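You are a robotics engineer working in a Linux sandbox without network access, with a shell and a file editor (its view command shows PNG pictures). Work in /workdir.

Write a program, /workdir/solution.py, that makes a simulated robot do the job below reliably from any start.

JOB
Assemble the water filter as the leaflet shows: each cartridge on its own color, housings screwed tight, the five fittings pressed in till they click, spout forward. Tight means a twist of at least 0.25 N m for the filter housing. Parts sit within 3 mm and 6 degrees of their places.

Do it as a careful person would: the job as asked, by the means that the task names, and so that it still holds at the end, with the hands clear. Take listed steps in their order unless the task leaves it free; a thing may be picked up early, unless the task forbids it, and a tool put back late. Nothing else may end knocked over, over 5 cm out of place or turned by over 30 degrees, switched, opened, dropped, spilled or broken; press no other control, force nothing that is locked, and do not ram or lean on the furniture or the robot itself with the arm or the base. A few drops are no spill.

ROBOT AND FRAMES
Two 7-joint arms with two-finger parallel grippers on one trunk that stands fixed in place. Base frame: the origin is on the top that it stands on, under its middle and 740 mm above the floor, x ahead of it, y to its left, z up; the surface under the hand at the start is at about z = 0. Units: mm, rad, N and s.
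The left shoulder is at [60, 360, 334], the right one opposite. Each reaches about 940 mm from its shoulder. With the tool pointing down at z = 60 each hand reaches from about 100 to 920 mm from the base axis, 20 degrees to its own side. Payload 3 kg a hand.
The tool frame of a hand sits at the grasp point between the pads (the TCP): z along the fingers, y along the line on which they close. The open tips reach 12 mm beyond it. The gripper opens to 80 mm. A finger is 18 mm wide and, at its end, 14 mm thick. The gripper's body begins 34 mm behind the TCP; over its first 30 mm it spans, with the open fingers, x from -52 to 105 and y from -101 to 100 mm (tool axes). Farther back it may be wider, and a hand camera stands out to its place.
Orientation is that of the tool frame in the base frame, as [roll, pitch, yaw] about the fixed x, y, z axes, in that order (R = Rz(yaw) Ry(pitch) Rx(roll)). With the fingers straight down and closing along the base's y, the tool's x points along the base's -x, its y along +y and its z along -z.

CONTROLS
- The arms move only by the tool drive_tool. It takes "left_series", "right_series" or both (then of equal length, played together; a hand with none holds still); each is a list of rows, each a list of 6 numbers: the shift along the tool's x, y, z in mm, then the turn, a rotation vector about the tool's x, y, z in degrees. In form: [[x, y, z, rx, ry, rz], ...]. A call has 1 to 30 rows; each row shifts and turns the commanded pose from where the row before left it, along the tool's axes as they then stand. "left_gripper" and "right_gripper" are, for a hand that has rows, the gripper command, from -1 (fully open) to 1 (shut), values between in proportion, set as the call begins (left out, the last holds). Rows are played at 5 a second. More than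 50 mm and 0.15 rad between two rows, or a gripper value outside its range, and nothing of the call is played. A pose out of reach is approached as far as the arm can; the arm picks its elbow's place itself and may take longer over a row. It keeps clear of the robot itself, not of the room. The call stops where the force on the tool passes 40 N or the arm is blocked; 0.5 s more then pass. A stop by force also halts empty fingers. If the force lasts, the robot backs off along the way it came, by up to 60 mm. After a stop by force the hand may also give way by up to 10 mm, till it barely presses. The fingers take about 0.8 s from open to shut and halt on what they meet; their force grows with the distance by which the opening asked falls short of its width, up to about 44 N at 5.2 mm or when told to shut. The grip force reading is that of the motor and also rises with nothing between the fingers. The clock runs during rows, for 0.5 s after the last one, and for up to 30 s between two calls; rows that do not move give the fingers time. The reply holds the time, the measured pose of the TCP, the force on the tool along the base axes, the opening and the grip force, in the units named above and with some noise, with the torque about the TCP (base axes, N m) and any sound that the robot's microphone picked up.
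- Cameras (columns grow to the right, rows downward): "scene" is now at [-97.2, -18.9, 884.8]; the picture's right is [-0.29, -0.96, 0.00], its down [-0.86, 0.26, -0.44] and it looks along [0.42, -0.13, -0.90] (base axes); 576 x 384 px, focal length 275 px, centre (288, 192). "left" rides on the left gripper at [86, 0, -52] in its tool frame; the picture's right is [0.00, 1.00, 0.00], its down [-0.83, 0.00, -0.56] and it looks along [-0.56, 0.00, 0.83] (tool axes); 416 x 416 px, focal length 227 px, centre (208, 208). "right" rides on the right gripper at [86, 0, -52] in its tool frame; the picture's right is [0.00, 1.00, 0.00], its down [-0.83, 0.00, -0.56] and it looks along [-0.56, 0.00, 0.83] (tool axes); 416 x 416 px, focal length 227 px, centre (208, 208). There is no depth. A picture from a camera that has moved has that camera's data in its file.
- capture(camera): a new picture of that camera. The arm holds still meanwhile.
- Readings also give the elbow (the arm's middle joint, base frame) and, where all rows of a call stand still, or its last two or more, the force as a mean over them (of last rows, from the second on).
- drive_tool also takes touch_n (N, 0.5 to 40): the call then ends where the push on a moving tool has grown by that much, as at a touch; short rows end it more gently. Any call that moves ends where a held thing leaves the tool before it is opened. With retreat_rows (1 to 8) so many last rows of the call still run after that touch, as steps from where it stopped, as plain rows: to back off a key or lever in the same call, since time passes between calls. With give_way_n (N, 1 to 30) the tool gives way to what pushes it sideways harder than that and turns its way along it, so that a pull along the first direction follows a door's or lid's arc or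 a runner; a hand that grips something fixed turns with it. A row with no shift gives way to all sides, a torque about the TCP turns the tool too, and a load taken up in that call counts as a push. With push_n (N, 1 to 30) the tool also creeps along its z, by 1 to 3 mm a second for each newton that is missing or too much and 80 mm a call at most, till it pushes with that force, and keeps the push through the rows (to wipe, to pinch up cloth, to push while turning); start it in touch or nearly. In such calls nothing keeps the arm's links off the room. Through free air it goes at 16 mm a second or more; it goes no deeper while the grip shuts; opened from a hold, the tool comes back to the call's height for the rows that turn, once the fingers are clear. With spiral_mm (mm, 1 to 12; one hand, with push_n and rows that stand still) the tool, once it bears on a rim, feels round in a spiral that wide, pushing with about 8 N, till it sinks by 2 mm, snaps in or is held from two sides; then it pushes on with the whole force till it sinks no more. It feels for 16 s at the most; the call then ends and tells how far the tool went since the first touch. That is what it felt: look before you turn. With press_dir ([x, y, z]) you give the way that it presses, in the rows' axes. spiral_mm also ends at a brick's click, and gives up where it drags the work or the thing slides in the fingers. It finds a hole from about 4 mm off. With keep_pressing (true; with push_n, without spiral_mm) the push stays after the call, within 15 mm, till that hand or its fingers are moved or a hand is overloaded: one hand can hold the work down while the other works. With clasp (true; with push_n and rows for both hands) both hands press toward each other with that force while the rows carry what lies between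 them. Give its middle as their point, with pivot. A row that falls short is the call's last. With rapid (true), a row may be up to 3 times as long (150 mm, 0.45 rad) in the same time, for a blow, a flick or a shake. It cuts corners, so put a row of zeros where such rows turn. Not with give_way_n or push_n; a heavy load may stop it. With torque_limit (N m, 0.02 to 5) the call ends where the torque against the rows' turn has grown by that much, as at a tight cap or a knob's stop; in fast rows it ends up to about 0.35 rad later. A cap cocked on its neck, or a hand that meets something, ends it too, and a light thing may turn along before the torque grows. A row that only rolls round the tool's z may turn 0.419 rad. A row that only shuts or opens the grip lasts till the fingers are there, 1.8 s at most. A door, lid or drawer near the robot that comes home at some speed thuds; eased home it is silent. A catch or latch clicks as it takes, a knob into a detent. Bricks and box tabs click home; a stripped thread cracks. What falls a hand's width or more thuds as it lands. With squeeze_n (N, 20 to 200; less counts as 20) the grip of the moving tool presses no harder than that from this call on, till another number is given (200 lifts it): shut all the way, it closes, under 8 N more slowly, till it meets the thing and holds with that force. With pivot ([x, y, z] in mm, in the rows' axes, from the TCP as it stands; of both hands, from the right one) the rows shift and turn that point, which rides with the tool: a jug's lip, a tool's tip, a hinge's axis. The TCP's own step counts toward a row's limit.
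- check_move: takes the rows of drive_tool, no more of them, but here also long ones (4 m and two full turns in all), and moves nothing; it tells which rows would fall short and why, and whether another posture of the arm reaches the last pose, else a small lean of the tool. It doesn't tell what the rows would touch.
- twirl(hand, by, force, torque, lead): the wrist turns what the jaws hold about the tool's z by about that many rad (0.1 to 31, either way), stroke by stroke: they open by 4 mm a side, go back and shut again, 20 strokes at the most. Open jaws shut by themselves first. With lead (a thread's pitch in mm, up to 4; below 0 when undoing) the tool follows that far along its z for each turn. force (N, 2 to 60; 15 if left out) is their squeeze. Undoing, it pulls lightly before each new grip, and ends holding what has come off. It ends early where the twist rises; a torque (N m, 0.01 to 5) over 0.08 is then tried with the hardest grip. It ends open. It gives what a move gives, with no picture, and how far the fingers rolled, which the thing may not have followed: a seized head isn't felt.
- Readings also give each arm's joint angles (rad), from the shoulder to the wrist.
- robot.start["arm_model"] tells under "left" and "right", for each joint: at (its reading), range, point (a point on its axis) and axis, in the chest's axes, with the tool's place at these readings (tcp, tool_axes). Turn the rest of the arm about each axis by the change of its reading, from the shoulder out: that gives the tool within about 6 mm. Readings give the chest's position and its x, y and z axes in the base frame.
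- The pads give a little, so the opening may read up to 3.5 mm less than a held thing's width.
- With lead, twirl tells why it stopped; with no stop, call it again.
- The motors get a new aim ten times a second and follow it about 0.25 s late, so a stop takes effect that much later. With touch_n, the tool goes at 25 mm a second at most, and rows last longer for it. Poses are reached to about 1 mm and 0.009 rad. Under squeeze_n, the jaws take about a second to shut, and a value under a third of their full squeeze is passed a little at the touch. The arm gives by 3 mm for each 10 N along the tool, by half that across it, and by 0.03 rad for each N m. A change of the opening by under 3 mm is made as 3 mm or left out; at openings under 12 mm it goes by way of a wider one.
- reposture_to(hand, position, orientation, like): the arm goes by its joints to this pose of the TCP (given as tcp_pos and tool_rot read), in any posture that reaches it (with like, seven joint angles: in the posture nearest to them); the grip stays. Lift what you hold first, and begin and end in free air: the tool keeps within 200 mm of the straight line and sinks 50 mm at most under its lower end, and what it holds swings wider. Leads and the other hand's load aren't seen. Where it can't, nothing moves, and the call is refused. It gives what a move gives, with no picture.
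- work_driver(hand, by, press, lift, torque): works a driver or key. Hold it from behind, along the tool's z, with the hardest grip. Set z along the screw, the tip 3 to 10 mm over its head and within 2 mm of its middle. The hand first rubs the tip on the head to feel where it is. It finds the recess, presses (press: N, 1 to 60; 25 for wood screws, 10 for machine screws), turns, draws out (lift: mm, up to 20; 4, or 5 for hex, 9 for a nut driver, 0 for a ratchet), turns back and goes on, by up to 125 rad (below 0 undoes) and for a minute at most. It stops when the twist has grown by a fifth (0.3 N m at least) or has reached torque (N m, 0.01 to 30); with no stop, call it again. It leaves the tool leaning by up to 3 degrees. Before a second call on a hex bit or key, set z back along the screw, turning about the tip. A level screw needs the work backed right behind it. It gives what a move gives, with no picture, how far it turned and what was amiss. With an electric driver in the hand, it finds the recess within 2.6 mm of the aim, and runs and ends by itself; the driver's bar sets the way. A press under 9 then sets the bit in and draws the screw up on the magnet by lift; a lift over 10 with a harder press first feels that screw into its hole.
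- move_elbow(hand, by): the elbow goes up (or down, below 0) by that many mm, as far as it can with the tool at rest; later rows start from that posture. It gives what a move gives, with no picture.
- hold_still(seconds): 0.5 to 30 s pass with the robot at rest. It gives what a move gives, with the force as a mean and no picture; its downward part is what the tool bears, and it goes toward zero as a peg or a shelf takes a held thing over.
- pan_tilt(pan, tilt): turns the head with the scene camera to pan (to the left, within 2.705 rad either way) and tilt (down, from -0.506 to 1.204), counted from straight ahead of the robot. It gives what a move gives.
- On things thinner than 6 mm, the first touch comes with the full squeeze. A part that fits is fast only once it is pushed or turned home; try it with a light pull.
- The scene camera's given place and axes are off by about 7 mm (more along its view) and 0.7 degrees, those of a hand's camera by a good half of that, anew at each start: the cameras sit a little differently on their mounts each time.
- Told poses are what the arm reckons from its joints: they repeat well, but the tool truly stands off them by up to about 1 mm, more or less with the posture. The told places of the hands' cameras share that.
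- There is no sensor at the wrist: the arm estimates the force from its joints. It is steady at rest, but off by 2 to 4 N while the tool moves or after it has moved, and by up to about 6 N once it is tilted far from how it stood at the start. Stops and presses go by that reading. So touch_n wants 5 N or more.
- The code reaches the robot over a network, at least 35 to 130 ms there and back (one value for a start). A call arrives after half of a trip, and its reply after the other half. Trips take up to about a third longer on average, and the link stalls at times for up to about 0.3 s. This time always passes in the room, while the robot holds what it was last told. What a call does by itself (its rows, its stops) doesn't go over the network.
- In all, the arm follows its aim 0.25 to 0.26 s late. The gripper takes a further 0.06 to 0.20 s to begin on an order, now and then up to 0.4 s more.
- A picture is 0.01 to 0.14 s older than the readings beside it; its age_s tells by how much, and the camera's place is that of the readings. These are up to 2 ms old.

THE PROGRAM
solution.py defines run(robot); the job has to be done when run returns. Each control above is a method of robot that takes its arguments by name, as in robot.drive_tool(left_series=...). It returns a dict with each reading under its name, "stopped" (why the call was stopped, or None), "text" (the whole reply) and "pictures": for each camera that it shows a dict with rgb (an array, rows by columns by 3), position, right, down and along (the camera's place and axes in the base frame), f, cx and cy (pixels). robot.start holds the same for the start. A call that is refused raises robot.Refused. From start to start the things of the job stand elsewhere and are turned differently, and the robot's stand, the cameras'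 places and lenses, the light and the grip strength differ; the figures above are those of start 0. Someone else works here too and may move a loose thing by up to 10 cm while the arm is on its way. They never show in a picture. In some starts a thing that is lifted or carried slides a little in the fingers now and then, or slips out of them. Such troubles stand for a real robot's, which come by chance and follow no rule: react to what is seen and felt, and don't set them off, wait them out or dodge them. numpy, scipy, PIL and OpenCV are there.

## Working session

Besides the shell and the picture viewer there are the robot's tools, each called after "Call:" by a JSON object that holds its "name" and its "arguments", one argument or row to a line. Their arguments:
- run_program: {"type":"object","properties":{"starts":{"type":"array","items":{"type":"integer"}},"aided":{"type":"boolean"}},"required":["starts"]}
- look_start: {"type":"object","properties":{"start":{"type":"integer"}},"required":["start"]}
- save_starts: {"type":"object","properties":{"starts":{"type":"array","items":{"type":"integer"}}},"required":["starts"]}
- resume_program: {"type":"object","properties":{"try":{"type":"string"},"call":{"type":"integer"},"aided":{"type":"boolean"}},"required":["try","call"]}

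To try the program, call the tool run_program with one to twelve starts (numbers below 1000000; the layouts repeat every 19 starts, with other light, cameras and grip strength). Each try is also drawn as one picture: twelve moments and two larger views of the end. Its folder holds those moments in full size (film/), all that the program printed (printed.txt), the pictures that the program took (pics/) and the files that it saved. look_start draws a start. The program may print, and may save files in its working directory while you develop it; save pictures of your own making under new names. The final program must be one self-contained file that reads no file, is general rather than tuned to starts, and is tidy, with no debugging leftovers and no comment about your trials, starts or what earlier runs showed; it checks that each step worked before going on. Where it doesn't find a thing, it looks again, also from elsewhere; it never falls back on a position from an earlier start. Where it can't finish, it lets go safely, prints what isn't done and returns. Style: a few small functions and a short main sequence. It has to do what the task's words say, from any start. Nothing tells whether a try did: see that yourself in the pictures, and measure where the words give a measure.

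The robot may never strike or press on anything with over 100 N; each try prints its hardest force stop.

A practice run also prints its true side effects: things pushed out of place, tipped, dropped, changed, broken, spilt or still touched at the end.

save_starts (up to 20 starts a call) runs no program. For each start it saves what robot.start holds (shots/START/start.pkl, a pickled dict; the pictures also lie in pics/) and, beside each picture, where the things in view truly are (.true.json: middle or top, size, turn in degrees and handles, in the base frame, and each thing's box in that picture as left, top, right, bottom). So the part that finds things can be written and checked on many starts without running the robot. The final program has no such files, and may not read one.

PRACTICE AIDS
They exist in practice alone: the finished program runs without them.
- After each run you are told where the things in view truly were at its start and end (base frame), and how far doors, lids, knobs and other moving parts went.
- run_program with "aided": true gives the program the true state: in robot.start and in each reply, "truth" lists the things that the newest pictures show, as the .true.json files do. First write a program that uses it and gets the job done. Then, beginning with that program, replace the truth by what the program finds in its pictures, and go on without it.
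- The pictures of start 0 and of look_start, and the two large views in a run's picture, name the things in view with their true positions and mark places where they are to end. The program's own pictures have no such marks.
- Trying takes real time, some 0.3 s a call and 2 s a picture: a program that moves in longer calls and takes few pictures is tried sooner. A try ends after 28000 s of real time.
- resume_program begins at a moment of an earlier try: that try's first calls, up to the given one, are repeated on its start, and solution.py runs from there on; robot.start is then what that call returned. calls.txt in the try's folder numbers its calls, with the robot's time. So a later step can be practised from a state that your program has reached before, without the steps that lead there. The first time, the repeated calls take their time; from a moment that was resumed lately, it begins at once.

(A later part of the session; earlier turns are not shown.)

```bash
cd /workdir && cat src/g_look.py src/i_main.py
```

```text
# ---------------------------------------------------------------- finding things

FOUND = 0.2         # the least match at which a thing counts as seen


def camera_pose(point, yaw, slant, distance, roll=0.0):
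    """The tool pose from which the hand's camera looks at a point, at a slant from the vertical."""
    camera = shift(*point) @ turn("z", yaw) @ turn("y", np.pi - slant) @ turn("z", np.pi / 2 + roll) @ shift(z=-distance)
    return camera @ inv(CAMERA_MOUNT)


def free_postures(choices):
    """The arms and postures for some (cost, arm, tool pose) that are free and in reach, the better ones first."""
    choices = sorted(choices, key=lambda choice: choice[0])
    for first in range(0, len(choices), 200):
        options = []
        for cost, arm, tool in choices[first:first + 200]:
            q = arm.kin.postures(tool, 0.15)
            costs = cost + strain(q) + effort(q, arm.q) / 2 + (effort(arm.other.q, PARKED) > 0.4)
            options += [(costs[i], arm, q[i]) for i in np.argsort(costs)[:12:4]]
        for _, arm, q in sorted(options, key=lambda option: option[0]):
            if min(arm.room(q, arm.outline())) > 22:
                yield arm, q


def take_picture(choices):
    for arm, q in itertools.islice(free_postures(choices), 0, 16, 4):
        with contextlib.suppress(Setback):
            arm.travel(q)
            return arm.capture()
    raise Setback("there is no free place to look from")


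def look(cell, thing, distance, slants, arms=None):
    """Pictures of a thing from different sides, one for each slant (in degrees)."""
    point, views = thing.middle(), []
    for wanted in slants:
        choices = []
        for yaw, off, further in itertools.product(circle(12), (0, -15, -30), (0, 60, 140, 260)):
            tools = np.array([camera_pose(point, yaw, (wanted + off) * DEG, distance + further, roll) for roll in circle(4)])
            ray = (tools[0] @ CAMERA_MOUNT)[:3, 3] - point
            sight = cell.distance(np.c_[point + np.linspace(0.07, 1, 24)[:, None] * ray, np.zeros(24)], [thing]).min()
            alike = sum(ramp(-ray @ view.camera[:3, 2] / norm(ray), 0.5, 1) for view in views)
            cost = 5 * ramp(sight, 10, -2) + 6 * alike - off / 12 + further / 60 + np.array([0, 1.5, 2, 1.5])
            free = cell.distance(move_balls(tools, PALM_BALLS[::3])).min(-1) > 22
            choices += [(cost[i], arm, tools[i]) for i in np.flatnonzero(free) for arm in arms or cell.arms]
        views.append(take_picture(choices))
    return views


def survey(cell, scatter=40):
    """Pictures of the whole table from high up, from other places each time."""
    views = []
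    for arm in sorted(cell.arms, key=lambda arm: -effort(arm.q, PARKED)):
        for y in np.sign(arm.kin.shoulder[1, 3]) * np.array([80, 300, 520]):
            point = (415, y, 0) + RNG.uniform(-scatter, scatter, 3) * (1, 1, 0)
            choices = [(abs(yaw) + up / 50, arm, camera_pose(point, yaw, 13 * DEG, 480 + up)) for yaw in (0, -0.5, 0.5) for up in (0, 50)]
            views.append(take_picture(choices))
    return views


def best_place(cell, thing, views, extent=None):
    """How well and where the pictures show a thing: near its last place or, with extent, anywhere that far round it."""
    model = thing.model
    others = [other for other in cell.things if other is not thing and not (thing is cell.base and cell.at_seat(other))]
    centre = thing.middle() if thing.pose is not None else np.array([390, 0 if cell.base.pose is None else cell.base.pose[1, 3]])
    best = (0, None)
    if isinstance(thing, Part):
        places = [cell.seat(thing)] + (cell.peg_holes() if model in FITTINGS else [])
        places = [place for place in places if (extent or norm(place[:2, 3] - centre[:2]) < model.radius)
                  and overlap(model, place, [other for other in others if isinstance(other, Part)]) < 3]
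        if places:
            score, pose = search_at(model, views, others, places)
            best = (score + 0.2 * (score > FOUND / 2) * (thing.fast or (model is SPOUT and score > FOUND)), pose)
    if extent:
        return search(model, views, others, centre, extent, best)
    return search_near(model, views, others, centre, higher(best, polish(model, thing.pose, views, others, 4)))


def refit(cell, thing, views, play, reaches):
    """Fit a thing to new pictures, from its known pose on. Returns how well it matches before and after, and the pose."""
    others = [other for other in neighbours(thing.model, thing.pose, cell.things) if other is not thing]
    pose = fit(thing.model, thing.pose, views, reaches, play, others=others)
    return [match(thing.model, p[None], views, others=others, partly=True)[0, 0] for p in (thing.pose, pose)], pose


def follow_base(cell, views):
    """The filter base is light: take note if the pictures show that it has shifted."""
    (before, after), pose = refit(cell, cell.base, views, FLAT, (10, 5, 2.5, 2))
    if after > max(before + 0.05, FOUND) and norm(apply(pose, BASE.points) - apply(cell.base.pose, BASE.points)).max() > 3:
        cell.place(cell.base, pose)


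def locate(cell, part):
    """Find a part anew and closely: where it was, else round about, else anywhere on the table."""
    radius, last = part.model.radius, part.pose
    for extent in (None, (170, 170), (400, 1200)):
        if extent and (last is not None or extent[0] > 200):
            views = look(cell, part, 330 + radius, (20, 20)) if extent[0] < 200 else survey(cell)
            score, pose = best_place(cell, part, views, extent)
            if score < FOUND:
                continue
            part.pose = pose
        if part.pose is not None:
            views = look(cell, part, 125 + 1.2 * radius, (50, 50, 25)[:3 if part.model in FITTINGS else 2])
            if cell.at_seat(part):
                follow_base(cell, views)
            score, pose = best_place(cell, part, views)
            if score > FOUND * (1.1 if extent else 1):
                part.pose = squared(part.model, pose)
                return
            part.pose = last
    raise Setback("it was not found")


def squared(model, pose):
    """The same pose of a round model, turned about its axis so that its y is level."""
    return pose @ turn("z", np.arctan2(pose[2, 1], pose[2, 0])) if model.round and np.sin(lean(pose)) > 0.05 else pose


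def heading_error(cell, part):
    return 0.0 if part.model.round else heading(inv(cell.seat(part)) @ part.pose)


def in_seat(cell, part):
    """Whether a part is in its seat, though perhaps not yet home. A ring may hang askew on its neck."""
    T = inv(cell.seat(part)) @ part.pose
    x, y, z = apply(T, part.model.middle[None])[0] - apply(turn("z", heading(T)), part.model.middle[None])[0]
    askew = min(lean(T), np.pi - lean(T)) if part.kind.reversible else lean(T)
    if part.model is RING:
        return askew < 30 * DEG and np.hypot(x, y) < 9 and z < 17
    return askew < 8 * DEG and np.hypot(x, y) < 6 and z < 4 + part.kind.rim / 2 + 6 * (part.model is HOUSING)


def big_first(parts):
    return sorted(parts, key=lambda part: -part.model.radius * (part.model is not SPOUT))


def look_over(cell):
    """Look at the whole table again, and then for each loose part that doesn't show where it was."""
    views = survey(cell)
    for thing in (cell.base, cell.peg_board):
        score, pose = best_place(cell, thing, views, (130, 130))
        if score > FOUND / 2:
            cell.place(thing, pose)
    for part in big_first(thing for thing in cell.all if isinstance(thing, Part) and not cell.at_seat(thing)):
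        score, pose = (0, None) if part.pose is None else best_place(cell, part, views)
        if score < FOUND or norm(apply(pose, part.model.middle[None])[0] - part.middle()) > 12:
            with contextlib.suppress(Setback):
                locate(cell, part)


def find_furniture(cell, thing, views):
    """Find the base, a board or the leaflet, with new pictures if need be."""
    for _ in range(3):
        score, pose = best_place(cell, thing, views, (330, 640))
        if score > FOUND:
            thing.pose = pose
            return
        views[:] = survey(cell)
    raise Setback(f"the {thing.name} was not found")


def take_stock(cell, parts):
    """Find everything on the table, and calibrate the hands' cameras on the filter base."""
    cell.all += [cell.base, Thing("leaflet", LEAFLET), Thing("rib board", RIB_BOARD), cell.peg_board]
    views = survey(cell, 0)
    find_furniture(cell, cell.base, views)
    close = [view for arm in cell.arms for view in look(cell, cell.base, 260, (40, 40, 40), [arm])]
    cell.base.pose = fit(BASE, cell.base.pose, views + close, (10, 6, 3, 2, 1, 1), FLAT, arms=cell.arms)
    for view in views:
        view.mask_hand()
    for thing in cell.all[-3:]:
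        find_furniture(cell, thing, views)
    cell.all += parts
    for part in big_first(parts):
        score, pose = best_place(cell, part, views, (330, 640))
        part.pose = pose if score > FOUND else None
    cell.unseen = []


# ---------------------------------------------------------------- the job

def leaflet_steps():
    """The parts, step by step as the leaflet has them."""
    def fitting(name, kind, port, turned=0):
        return Part(name, kind, shift(*PORTS[port], PORT_TOP - STEM) @ turn("z", turned * DEG))

    cartridges = {"white": "sediment cartridge", "black": "carbon cartridge", "green": "mineral cartridge"}
    return [[Part("seal ring", RING_KIND, shift(*at, BASE_TOP)) for at in NECKS.values()],
            [Part(name, CARTRIDGE_KINDS[paint], shift(*NECKS[paint], BASE_TOP)) for paint, name in cartridges.items()],
            [Part("filter housing", HOUSING_KIND, shift(*at, 44.5)) for at in NECKS.values()],
            [fitting("inlet elbow", ELBOW_KIND, "blue", 90), fitting("pressure gauge", GAUGE_KIND, "brass"),
             fitting("flush stopper", STOPPER_KIND, "red"), fitting("tap knob", KNOB_KIND, "black")],
            [fitting("filter spout", SPOUT_KIND, "white")]]


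def next_move(cell, part):
    """The part to move next for this one's sake, and the move: its own plan if there is one, else a move that makes room."""
    with contextlib.suppress(Setback):
        return part, plan(cell, part)
    for other in sorted(neighbours(part.model, part.pose, cell.things, 130), key=lambda thing: -thing.model.radius):
        if isinstance(other, Part) and other is not part and not other.fast:
            with contextlib.suppress(Setback):
                with cell.supposing({other: None}):
                    start, end, _ = plan(cell, part)
                locate(cell, other)
                return other, plan_aside(cell, other, np.vstack([space_of(start), space_of(end)]))
    return part, plan_aside(cell, part, np.r_[part.middle(), 40][None])


def fit_part(cell, part):
    """Look at a part and do the next thing that it needs, until it is fast and is seen in its seat."""
    for _ in range(7):
        locate(cell, part)
        if part.fast and not in_seat(cell, part):       # the base may have been moved along with it
            look_over(cell)
            locate(cell, part)
        if not in_seat(cell, part):
            mover, plan_of_move = next_move(cell, part)
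            move(cell, mover, *plan_of_move)
        elif part.model is RING and part.middle()[2] > BASE_TOP + 5.5:
            settle_ring(cell, part)
        elif part.model is not RING and not part.fast:
            refasten(cell, part)
        elif abs(heading_error(cell, part)) > 6 * DEG:
            raise Setback("it has snapped in askew")
        else:
            part.done, part.fast, part.pose = True, True, cell.seat(part)
            return


def free_hemmed_in(cell, earlier, step):
    """Move those of a step's parts off the filter base that could not be gripped once the earlier ones stand on it."""
    space = np.vstack([move_balls(cell.seat(part), part.kind.balls) for part in earlier]) + (0, 0, 0, 70)
    for part in step:
        if part.pose is not None and part.model.distance(part.pose, space).min() < 0:
            with cell.supposing({other: cell.seat(other) for other in earlier}):
                free = any(find_hold(arm, part, grip, part.pose) for grip in part.grips() for arm in cell.arms)
            if not free:
                with contextlib.suppress(Setback):
                    locate(cell, part)
                    move(cell, part, *plan_aside(cell, part, space))


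def do_step(cell, step):
    """Fit the parts of one step, in several rounds; after a setback, the table is looked over anew."""
    for part in step * 6:
        try:
            if not part.done:
                fit_part(cell, part)
        except Setback as setback:
            print(f"{part.name}: {setback}")
            with contextlib.suppress(Setback):
                look_over(cell)
    if not all(part.done for part in step):
        raise Setback("a step of the leaflet could not be finished")


def run(robot):
    cell, steps = Cell(robot), leaflet_steps()
    parts = sum(steps, [])
    try:
        take_stock(cell, parts)
        for number, step in enumerate(steps, 1):
            if step[0].model is not RING and number < len(steps):
                free_hemmed_in(cell, sum(steps[:number], []), steps[number])
            do_step(cell, step)
    except Setback as setback:
        print(f"Stopped: {setback}")
    for arm in cell.arms:
        with contextlib.suppress(Setback):
            arm.travel(PARKED)
    left = [part.name for part in parts if not part.done]
    print("Not done: " + ", ".join(left) if left else "The water filter is assembled.")
```

```bash
cd /workdir && cat src/h_handle.py; cat x_debug.py
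```

```text
# ---------------------------------------------------------------- handling the parts

TWIST = 0.38        # N m, well over what counts as tight
PAD_GIVE = 1.0      # by which the opening reads less than the width of what is held


def raised(pose, height):
    return shift(z=height) @ pose


def sighted(cell, thing, view, tool):
    """A tool pose that was planned at a thing, moved to where this hand's camera sees the thing.

    The more level the camera looks, the less is made of what it tells along its line of sight.
    """
    (_, score), pose = refit(cell, thing, [view], (30, 30, 0, 0, 0, 0.03 * (thing.model.radius > 100)), (5, 3, 1.5, 1))
    if score < 0.9 * FOUND or norm(pose[:3, 3] - thing.pose[:3, 3]) > 8:
        raise Setback(f"the {thing.name} is not where it was")
    moved = pose @ inv(thing.pose) @ tool
    x, y, z = (tool - view.camera)[:3, 3]
    doubt = 0.36 * np.outer((x, y, 0), (x, y, 0)) / (0.36 * (x * x + y * y) + z * z)
    return shift(*doubt @ (tool - moved)[:3, 3]) @ moved


def check_in_hand(arm, view):
    """Correct the pose of the held, upright part by what the hand's camera shows of it across its line of sight."""
    part, middle = arm.held, arm.held.middle()
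    pose = fit(part.model, part.pose, [view], (5, 3, 1.5, 1, 1), (3, 3, 3, 0.02, 0.02, 0.15 * (not part.model.round)))
    sight = (middle - view.camera[:3, 3]) / norm(middle - view.camera[:3, 3])
    off = apply(pose, part.model.middle[None])[0] - middle
    twist = heading(pose @ inv(part.pose)) * (abs(sight[2]) > 0.6)      # a level view doesn't tell the heading
    if abs(twist) > 7 * DEG:
        raise Setback("it sits askew in the fingers")
    moved = shift(*middle + 0.75 * (off - off @ sight * sight)) @ turn("z", 0.75 * twist) @ shift(*-middle)
    arm.carry(part, inv(arm.pose) @ moved @ part.pose)


def hover(hold):
    """Bring the hand to above a hold, and take a picture from there."""
    hold.arm.travel(hold.q)
    return hold.arm.capture()


def lower(arm, goal, gentle=8.0):
    """Go straight down to a pose, the last stretch slowly, and stop at a touch. Returns the height still to go."""
    arm.ceiling = max(arm.ceiling, arm.pose[2, 3])
    over = raised(goal, max(arm.pose[2, 3] - goal[2, 3] - 5, gentle))
    if arm.slide(over, touch_n=15) and arm.slide(raised(goal, gentle), touch_n=12):
        arm.slide(goal, 1.5, touch_n=7)
    return arm.pose[2, 3] - goal[2, 3]


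def lift(arm):
    """Go straight up to where the hand came down from."""
    if arm.ceiling > arm.pose[2, 3] + 2 and not arm.slide(raised(arm.pose, arm.ceiling - arm.pose[2, 3]), 15):
        raise Setback("the hand could not be lifted")


def push(arm, force, **options):
    arm.rows(np.zeros((8, 6)), push_n=force, press_dir=(-arm.pose[2, :3]).tolist(), **options)


@contextlib.contextmanager
def holding(cell, part, hold):
    """Come down on a part and grip it; afterwards, whatever happens, let go of it and draw the hand up."""
    arm, grip = hold.arm, hold.grip
    opening, deeper = min(grip.width + grip.play, 80), 4 * (part.model is RING)
    part.tried.append(hold.tool)
    try:
        arm.grip(opening)
        tool = sighted(cell, part, hover(hold), hold.tool)
        if lower(arm, raised(tool, -deeper) @ shift(z=-grip.back), 8 + deeper) > 3 + deeper:
            raise Setback("the hand met something on its way down")
        if grip.back:
            arm.slide(tool, 1.5, touch_n=7)
        if not 1.5 < arm.grip(0) < opening - 2 or abs(arm.read("opening") + PAD_GIVE - grip.width) > grip.doubt:
            raise Setback("the fingers did not close on it")
        arm.carry(part, shift(*difference(arm.pose, tool)[:3] * (1, 0, 1)) @ inv(grip.frame))
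        yield
    except Setback:
        if arm.held:
            lower(arm, raised(arm.pose, -arm.pose[2, 3]))
        raise
    finally:
        arm.let_go(opening)
        if grip.back:
            arm.slide(arm.pose @ shift(z=-grip.back), touch_n=12)
        lift(arm)


def guide_in(arm, part, tool, force):
    """Lower a part onto its peg or into its hole; if it meets the rim, feel round for the way in."""
    rim, clicks = part.kind.rim, arm.cell.clicks
    if lower(arm, raised(tool, -3), rim + 9) - 3 > rim / 2 or part.model is HOUSING:
        push(arm, force, spiral_mm=5)
    if arm.pose[2, 3] - tool[2, 3] > max(rim / 2 + 2, 7) and arm.cell.clicks == clicks:
        raise Setback("it did not go in")


def screw_tight(cell, arm):
    """Screw the held housing down. Returns whether it got tight."""
    for _ in range(3):
        reply = cell.call("twirl", hand=arm.side, by=14, force=30, torque=TWIST, lead=2)
        if "rose to the torque" in reply["text"]:
            return True
    return False


def fasten(cell, arm, part, clicks):
    """Screw or press home a part that is held in its seat. clicks: how many had been heard before it got there."""
    if part.model is HOUSING:
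        part.fast = screw_tight(cell, arm)
    elif part.model in FITTINGS:
        for force in (22, 30):
            if cell.clicks == clicks:
                push(arm, force)
        part.fast = cell.clicks > clicks
    else:
        push(arm, 28)
        part.fast = True


def insert(cell, part, hold, tool):
    """Fit the held part into its seat. One whose heading is in doubt is left standing loose, to be looked at first."""
    arm, clicks = hold.arm, cell.clicks
    if part.model is SPOUT or (part.model is ELBOW and hold.grip.cost >= LAST_RESORT):
        guide_in(arm, part, tool, 8)
        part.fast = cell.clicks > clicks
    else:
        guide_in(arm, part, tool, 10 if part.model is HOUSING else 20)
        fasten(cell, arm, part, clicks)
        if part.model in FITTINGS and not part.fast:
            raise Setback("it did not click home")


def put(cell, part, hold, stop):
    """Take the held part to a stop, and set it down or fit it there."""
    arm = hold.arm
    lift(arm)
    view = hover(hold)
    if stop.fixture is cell.base and part.model not in (RING, HOUSING, SPOUT):
        check_in_hand(arm, view)
    tool = hold.tool @ inv(hold.grip.frame) @ inv(arm.in_hand)
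    if stop.fixture:
        tool = sighted(cell, stop.fixture, view, tool)
    if not stop.fixture or part.model is RING:  # a ring is let go just over its neck
        if lower(arm, tool if stop.fixture else raised(tool, -7), 14) > 35:
            raise Setback("something is in the way where it is to go")
    elif stop.fixture is cell.base:
        insert(cell, part, hold, tool)
    else:
        guide_in(arm, part, tool, 8)
    if stop.fixture is cell.base:
        arm.carry(part, inv(arm.pose) @ cell.seat(part))


def move(cell, part, start, end, stop):
    """Take a part from where it is to a stop; if that goes wrong, put it back."""
    in_hole = any(norm(hole[:3, 3] - part.pose[:3, 3]) < 6 for hole in cell.peg_holes())
    origin, part.fast = Stop(part.pose, 0, cell.peg_board if in_hole else None), False
    with holding(cell, part, start):
        try:
            put(cell, part, end, stop)
        except Setback:
            if start.arm.held:
                part.tried.append(end.tool)
                put(cell, part, start, origin)
                start.arm.held = None
            raise


def best_hold(cell, part, grips, pose, any_side=True):
    holds = [find_hold(arm, part, grip, pose, any_side) for arm in cell.arms for grip in grips]
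    if not any(holds):
        raise Setback("no way of reaching it in its seat was found")
    return min(filter(None, holds), key=lambda hold: hold.cost + hold.grip.cost)


def refasten(cell, part):
    """Grip a part that stands loose in its seat and turn it to its heading. If that takes little, screw or press it home."""
    hold = best_hold(cell, part, [grip for grip in part.kind.grips if grip.upright], part.pose)
    seat, error, arm, clicks = cell.seat(part), heading_error(cell, part), hold.arm, cell.clicks
    slight = abs(error) < 4 * DEG               # then half of it may be the cameras' own
    with holding(cell, part, hold):
        if not part.model.round:
            arm.slide(seat @ turn("z", -error / 2 if slight else -error) @ inv(seat) @ arm.pose, torque_limit=0.5)
        if slight:
            fasten(cell, arm, part, clicks)


def settle_ring(cell, part):
    """Sweep a ring that hangs on its neck to the middle, and push it down with the tips of the open fingers."""
    x, y, _ = apply(inv(cell.seat(part)), part.middle()[None])[0]
    size, play = 2 * RING.high[0], min(2 * np.hypot(x, y) + 6, 21)
    sweeps = [Grip(turn("z", np.arctan2(x, -y) + a) @ shift(z=13) @ DOWN, size, play, 12 * np.sin(a) ** 2, True) for a in circle(24)]
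    hold = best_hold(cell, part, sweeps, cell.seat(part), any_side=False)
    arm = hold.arm
    part.tried.append(hold.tool)
    arm.grip(size + play)
    tool = sighted(cell, cell.base, hover(hold), hold.tool)
    lower(arm, raised(tool, -3), 24)
    arm.grip(size - 1)
    arm.grip(size + play)
    if arm.slide(raised(tool, 30), touch_n=12):
        arm.grip(size - 7)
        lower(arm, raised(tool, 5), 20)
    lift(arm)


# ================================================================ development harness
import sys, time, pickle, traceback
np.set_printoptions(precision=1, suppress=True, linewidth=200)
class Spy:
    def __init__(s, robot): s.r=robot; s.start=robot.start; s.Refused=robot.Refused; s.n=0; s.truth=robot.start.get('truth') or []; s.t=0; s.last=robot.start; s.log=[]
    def __getattr__(s, name):
        def f(**k):
            s.n+=1; h=k.get('hand') or ('left' if 'left_series' in k else 'right')
            if name=='reposture_to':
                c=CELL[0]; a=c.arms[h=='right']
                e=dict(n=s.n,side=h,q=a.q,other=a.other.q,goal=np.array(k['like']),op=float(a.read('opening')),hand=a.outline(),held=a.held and a.held.name,things=[(t.name,t.pose) for t in c.things if t is not a.held],got=None); s.log.append(e)
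            try: r=getattr(s.r,name)(**k)
            except s.Refused as x: print('  #%d %s REFUSED %s'%(s.n,name,str(x)[:100])); s.n-=1; raise
            if name=='reposture_to': e['got']=np.array(r[h+'_joint angles']); e['dt']=r['time']-s.t
            if r.get('truth'): s.truth=r['truth']
            if name=='capture': s.pic=r['pictures'][k['camera']]; return r
            s.t=r.get('time',s.t); s.last=r
            extra=' '.join(l for l in r['text'].split('\n') if l and not l.startswith(('left','right','time','chest','head','stops so')))
            for a,b in (('; the commanded pose now lies on the row\'s line, as far along as the tool got',''),('; the commanded pose is now the measured one',''),('the force on the tool changed by as much as was asked','touch'),(' (right hand)',''),(' (left hand)',''),('it sank and bears again, or is held from two sides','sank/held'),('tool went since the first touch','went')): extra=extra.replace(a,b)
            if extra or 'push_n' in k or VERBOSE[0] and name!='reposture_to': print('  #%d t%.0f %s%s'%(s.n,s.t,name[:5],k.get('push_n','')),h[0],np.array(r[h+'_tcp_pos']),'F',np.array(r[h+'_ft_force']).round(),'op',r[h+'_opening'],extra[:200])
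            return r
        return f
VERBOSE=[0]; SPY=[]; CELL=[]
_ci=Cell.__init__
def _cell(s,r): _ci(s,r); CELL.append(s)
Cell.__init__=_cell
def true_of(thing, pose=None):
    pose=thing.pose if pose is None else pose
    c=[t for t in SPY[0].truth if t['name']==thing.name or thing.name in t['name']]
    if pose is None: return ''
    m=apply(pose,thing.model.middle[None])[0]; s='at %s lean %.0f'%(m.round(),lean(pose)/DEG)+('' if thing.model.round else ' hd %.0f'%(heading(pose)/DEG))
    if not c: return s
    t=min(c,key=lambda t:norm(m-t['centre']))
    return s+' err %s tilt %s'%(m-t['centre'],t['tilt'])+('' if thing.model.round else ' yaw %.0f'%(t['yaw']+90))
_View=View.__init__
def _init(s,picture,arm): _View(s,picture,arm); s.rgb=picture['rgb']; s.n=SPY[0].n; s.pic=picture
View.__init__=_init
def snap(view,items,tag):
    k=2; im=cv2.resize(view.rgb[...,::-1],None,fx=k,fy=k,interpolation=cv2.INTER_CUBIC)
    for m,T in items:
        if T is None: continue
        l=outline(m,T[None],view); uv=view.project(apply(inv(view.camera)@T,l.points[0]))[l.weight[0]>0]
        for p in (uv+.5)*k-.5: cv2.circle(im,tuple(int(x) for x in np.clip(p,-9999,9999)*8),8,(255,0,255),-1,cv2.LINE_AA,3)
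    im=np.ascontiguousarray(im[::-1,::-1]); cv2.putText(im,tag,(5,60),0,.9,(0,255,255),2); cv2.imwrite(f'v{view.n:04d}.jpg',im,[1,80])
def state(cell,thing): return [(t.name,t.pose,(getattr(t,'done',0),getattr(t,'fast',0)),t is thing) for t in cell.all]
def dump(name,cell,thing,views,**k):
    pickle.dump(dict(name=thing.name,pose=thing.pose,things=state(cell,thing),truth=SPY[0].truth,qs=[a.q for a in cell.arms],
        views=[(v.pic,v.arm.side,v.tool,v.opening) for v in views],ce=[a.camera_error for a in cell.arms],casts=[[np.median(a.casts,0)] if a.casts else [] for a in cell.arms],**k),open(f'{name}{SPY[0].n:04d}.pkl','wb'))
_best=best_place
def best_place(cell,thing,views,extent=None):
    t=time.process_time(); s,P=_best(cell,thing,views,extent)
    print(' #%d %s %s %.2f'%(SPY[0].n,'see' if len(views)<6 else 'survey',thing.name,s),true_of(thing,P) if P is not None and len(views)!=6 else '' if P is None else '%s lean %.0f'%(apply(P,thing.model.middle[None])[0].round(),lean(P)/DEG),extent if extent and len(views)<6 else '')
    if len(views)<6 or thing is cell.base:
        dump('b',cell,thing,views,extent=extent,result=P)
        for v in views: snap(v,[(thing.model,P)],thing.name)
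    return s,P
_refit=refit; ITEMS={}
def refit(cell,thing,views,play,*a,**k):
    view=views[0]; s,P=_refit(cell,thing,views,play,*a,**k); d=difference(thing.pose,P); held=view.arm.held is thing
    print(' #%d %s %s %.2f>%.2f by %s %.1fdeg;'%(SPY[0].n,'held' if held else 'refit',thing.name,*s,(apply(P,thing.model.middle[None])[0]-thing.middle()),norm(d[3:])/DEG),true_of(thing,P))
    if len(views)>1: return s,P
    ITEMS.setdefault(view.n,[]).append((thing.model,P)); snap(view,ITEMS[view.n],thing.name); dump('h' if held else 'r',cell,thing,[view],result=P)
    return s,P
_move=move
def move(cell,o,a,b,stop):
    G=a.grip.frame
    print('#%d t%.0f MOVE %s: %s tilt %.0f w%.0f/%.0f cost %.1f,%.1f,%.1f rise %.0f,%.0f -> %s %s lean %.0f'%(SPY[0].n,SPY[0].t,o.name,a.arm.side,np.arccos(-G[2,2])/DEG*np.sign(G[2,0]+1e-6),
        a.grip.width,a.grip.play,a.grip.cost,a.cost,b.cost,a.rise,b.rise,stop.fixture and stop.fixture.name,stop.pose[:3,3].round(),lean(stop.pose)/DEG))
    return _move(cell,o,a,b,stop)
_next=next_move
def next_move(cell,part):
    dump('p',cell,part,[],tried=part.tried); t=time.process_time()
    try: return _next(cell,part)
    finally:
        if time.process_time()-t>15: print('  slow plan %.0f'%(time.process_time()-t))
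_ref=refasten
def refasten(cell,part): print('#%d t%.0f REFASTEN %s fast %s'%(SPY[0].n,SPY[0].t,part.name,part.fast)); return _ref(cell,part)
_press=settle_ring
def settle_ring(cell,part): print('#%d t%.0f PRESS'%(SPY[0].n,SPY[0].t)); _press(cell,part)
_lower=lower
def lower(arm,goal,*a):
    r=_lower(arm,goal,*a)
    if arm.held: print('  #%d lowered %.1f'%(SPY[0].n,r),(arm.pose[:2,3]-goal[:2,3]))
    return r
_route=Arm.route
def route(s,goal):
    try: return _route(s,goal)
    except Setback: pickle.dump(dict(side=s.side,q=s.q,other=s.other.q,goal=goal,hand=s.outline(),things=[(t.name,t.pose) for t in s.cell.things if t is not s.held]),open('noway%04d.pkl'%SPY[0].n,'wb')); raise
Arm.route=route
def _sbi(s,*a):
    Exception.__init__(s,*a)
    if 'no way of gripping it was' not in a[0] and not isinstance(s,Refusal): print('  #%d SETBACK'%SPY[0].n,a[0][:120])
Setback.__init__=_sbi
_run=run
def run(robot):
    real=sys.stdout; sys.stdout=open('out.txt','w',buffering=1); SPY.append(Spy(robot)); t=time.time()
    try: _run(SPY[0])
    except Exception: traceback.print_exc(file=sys.stdout); print('CRASH',file=real)
    pickle.dump(SPY[0].log,open('moves.pkl','wb'))
    print('END t%.0f real %.0f cpu %.0f'%(SPY[0].t,time.time()-t,time.process_time())); sys.stdout=real
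    L=open('out.txt').read().split('\n'); print(L[-2],'setbacks',sum('SETBACK' in l for l in L),L[-3])
```

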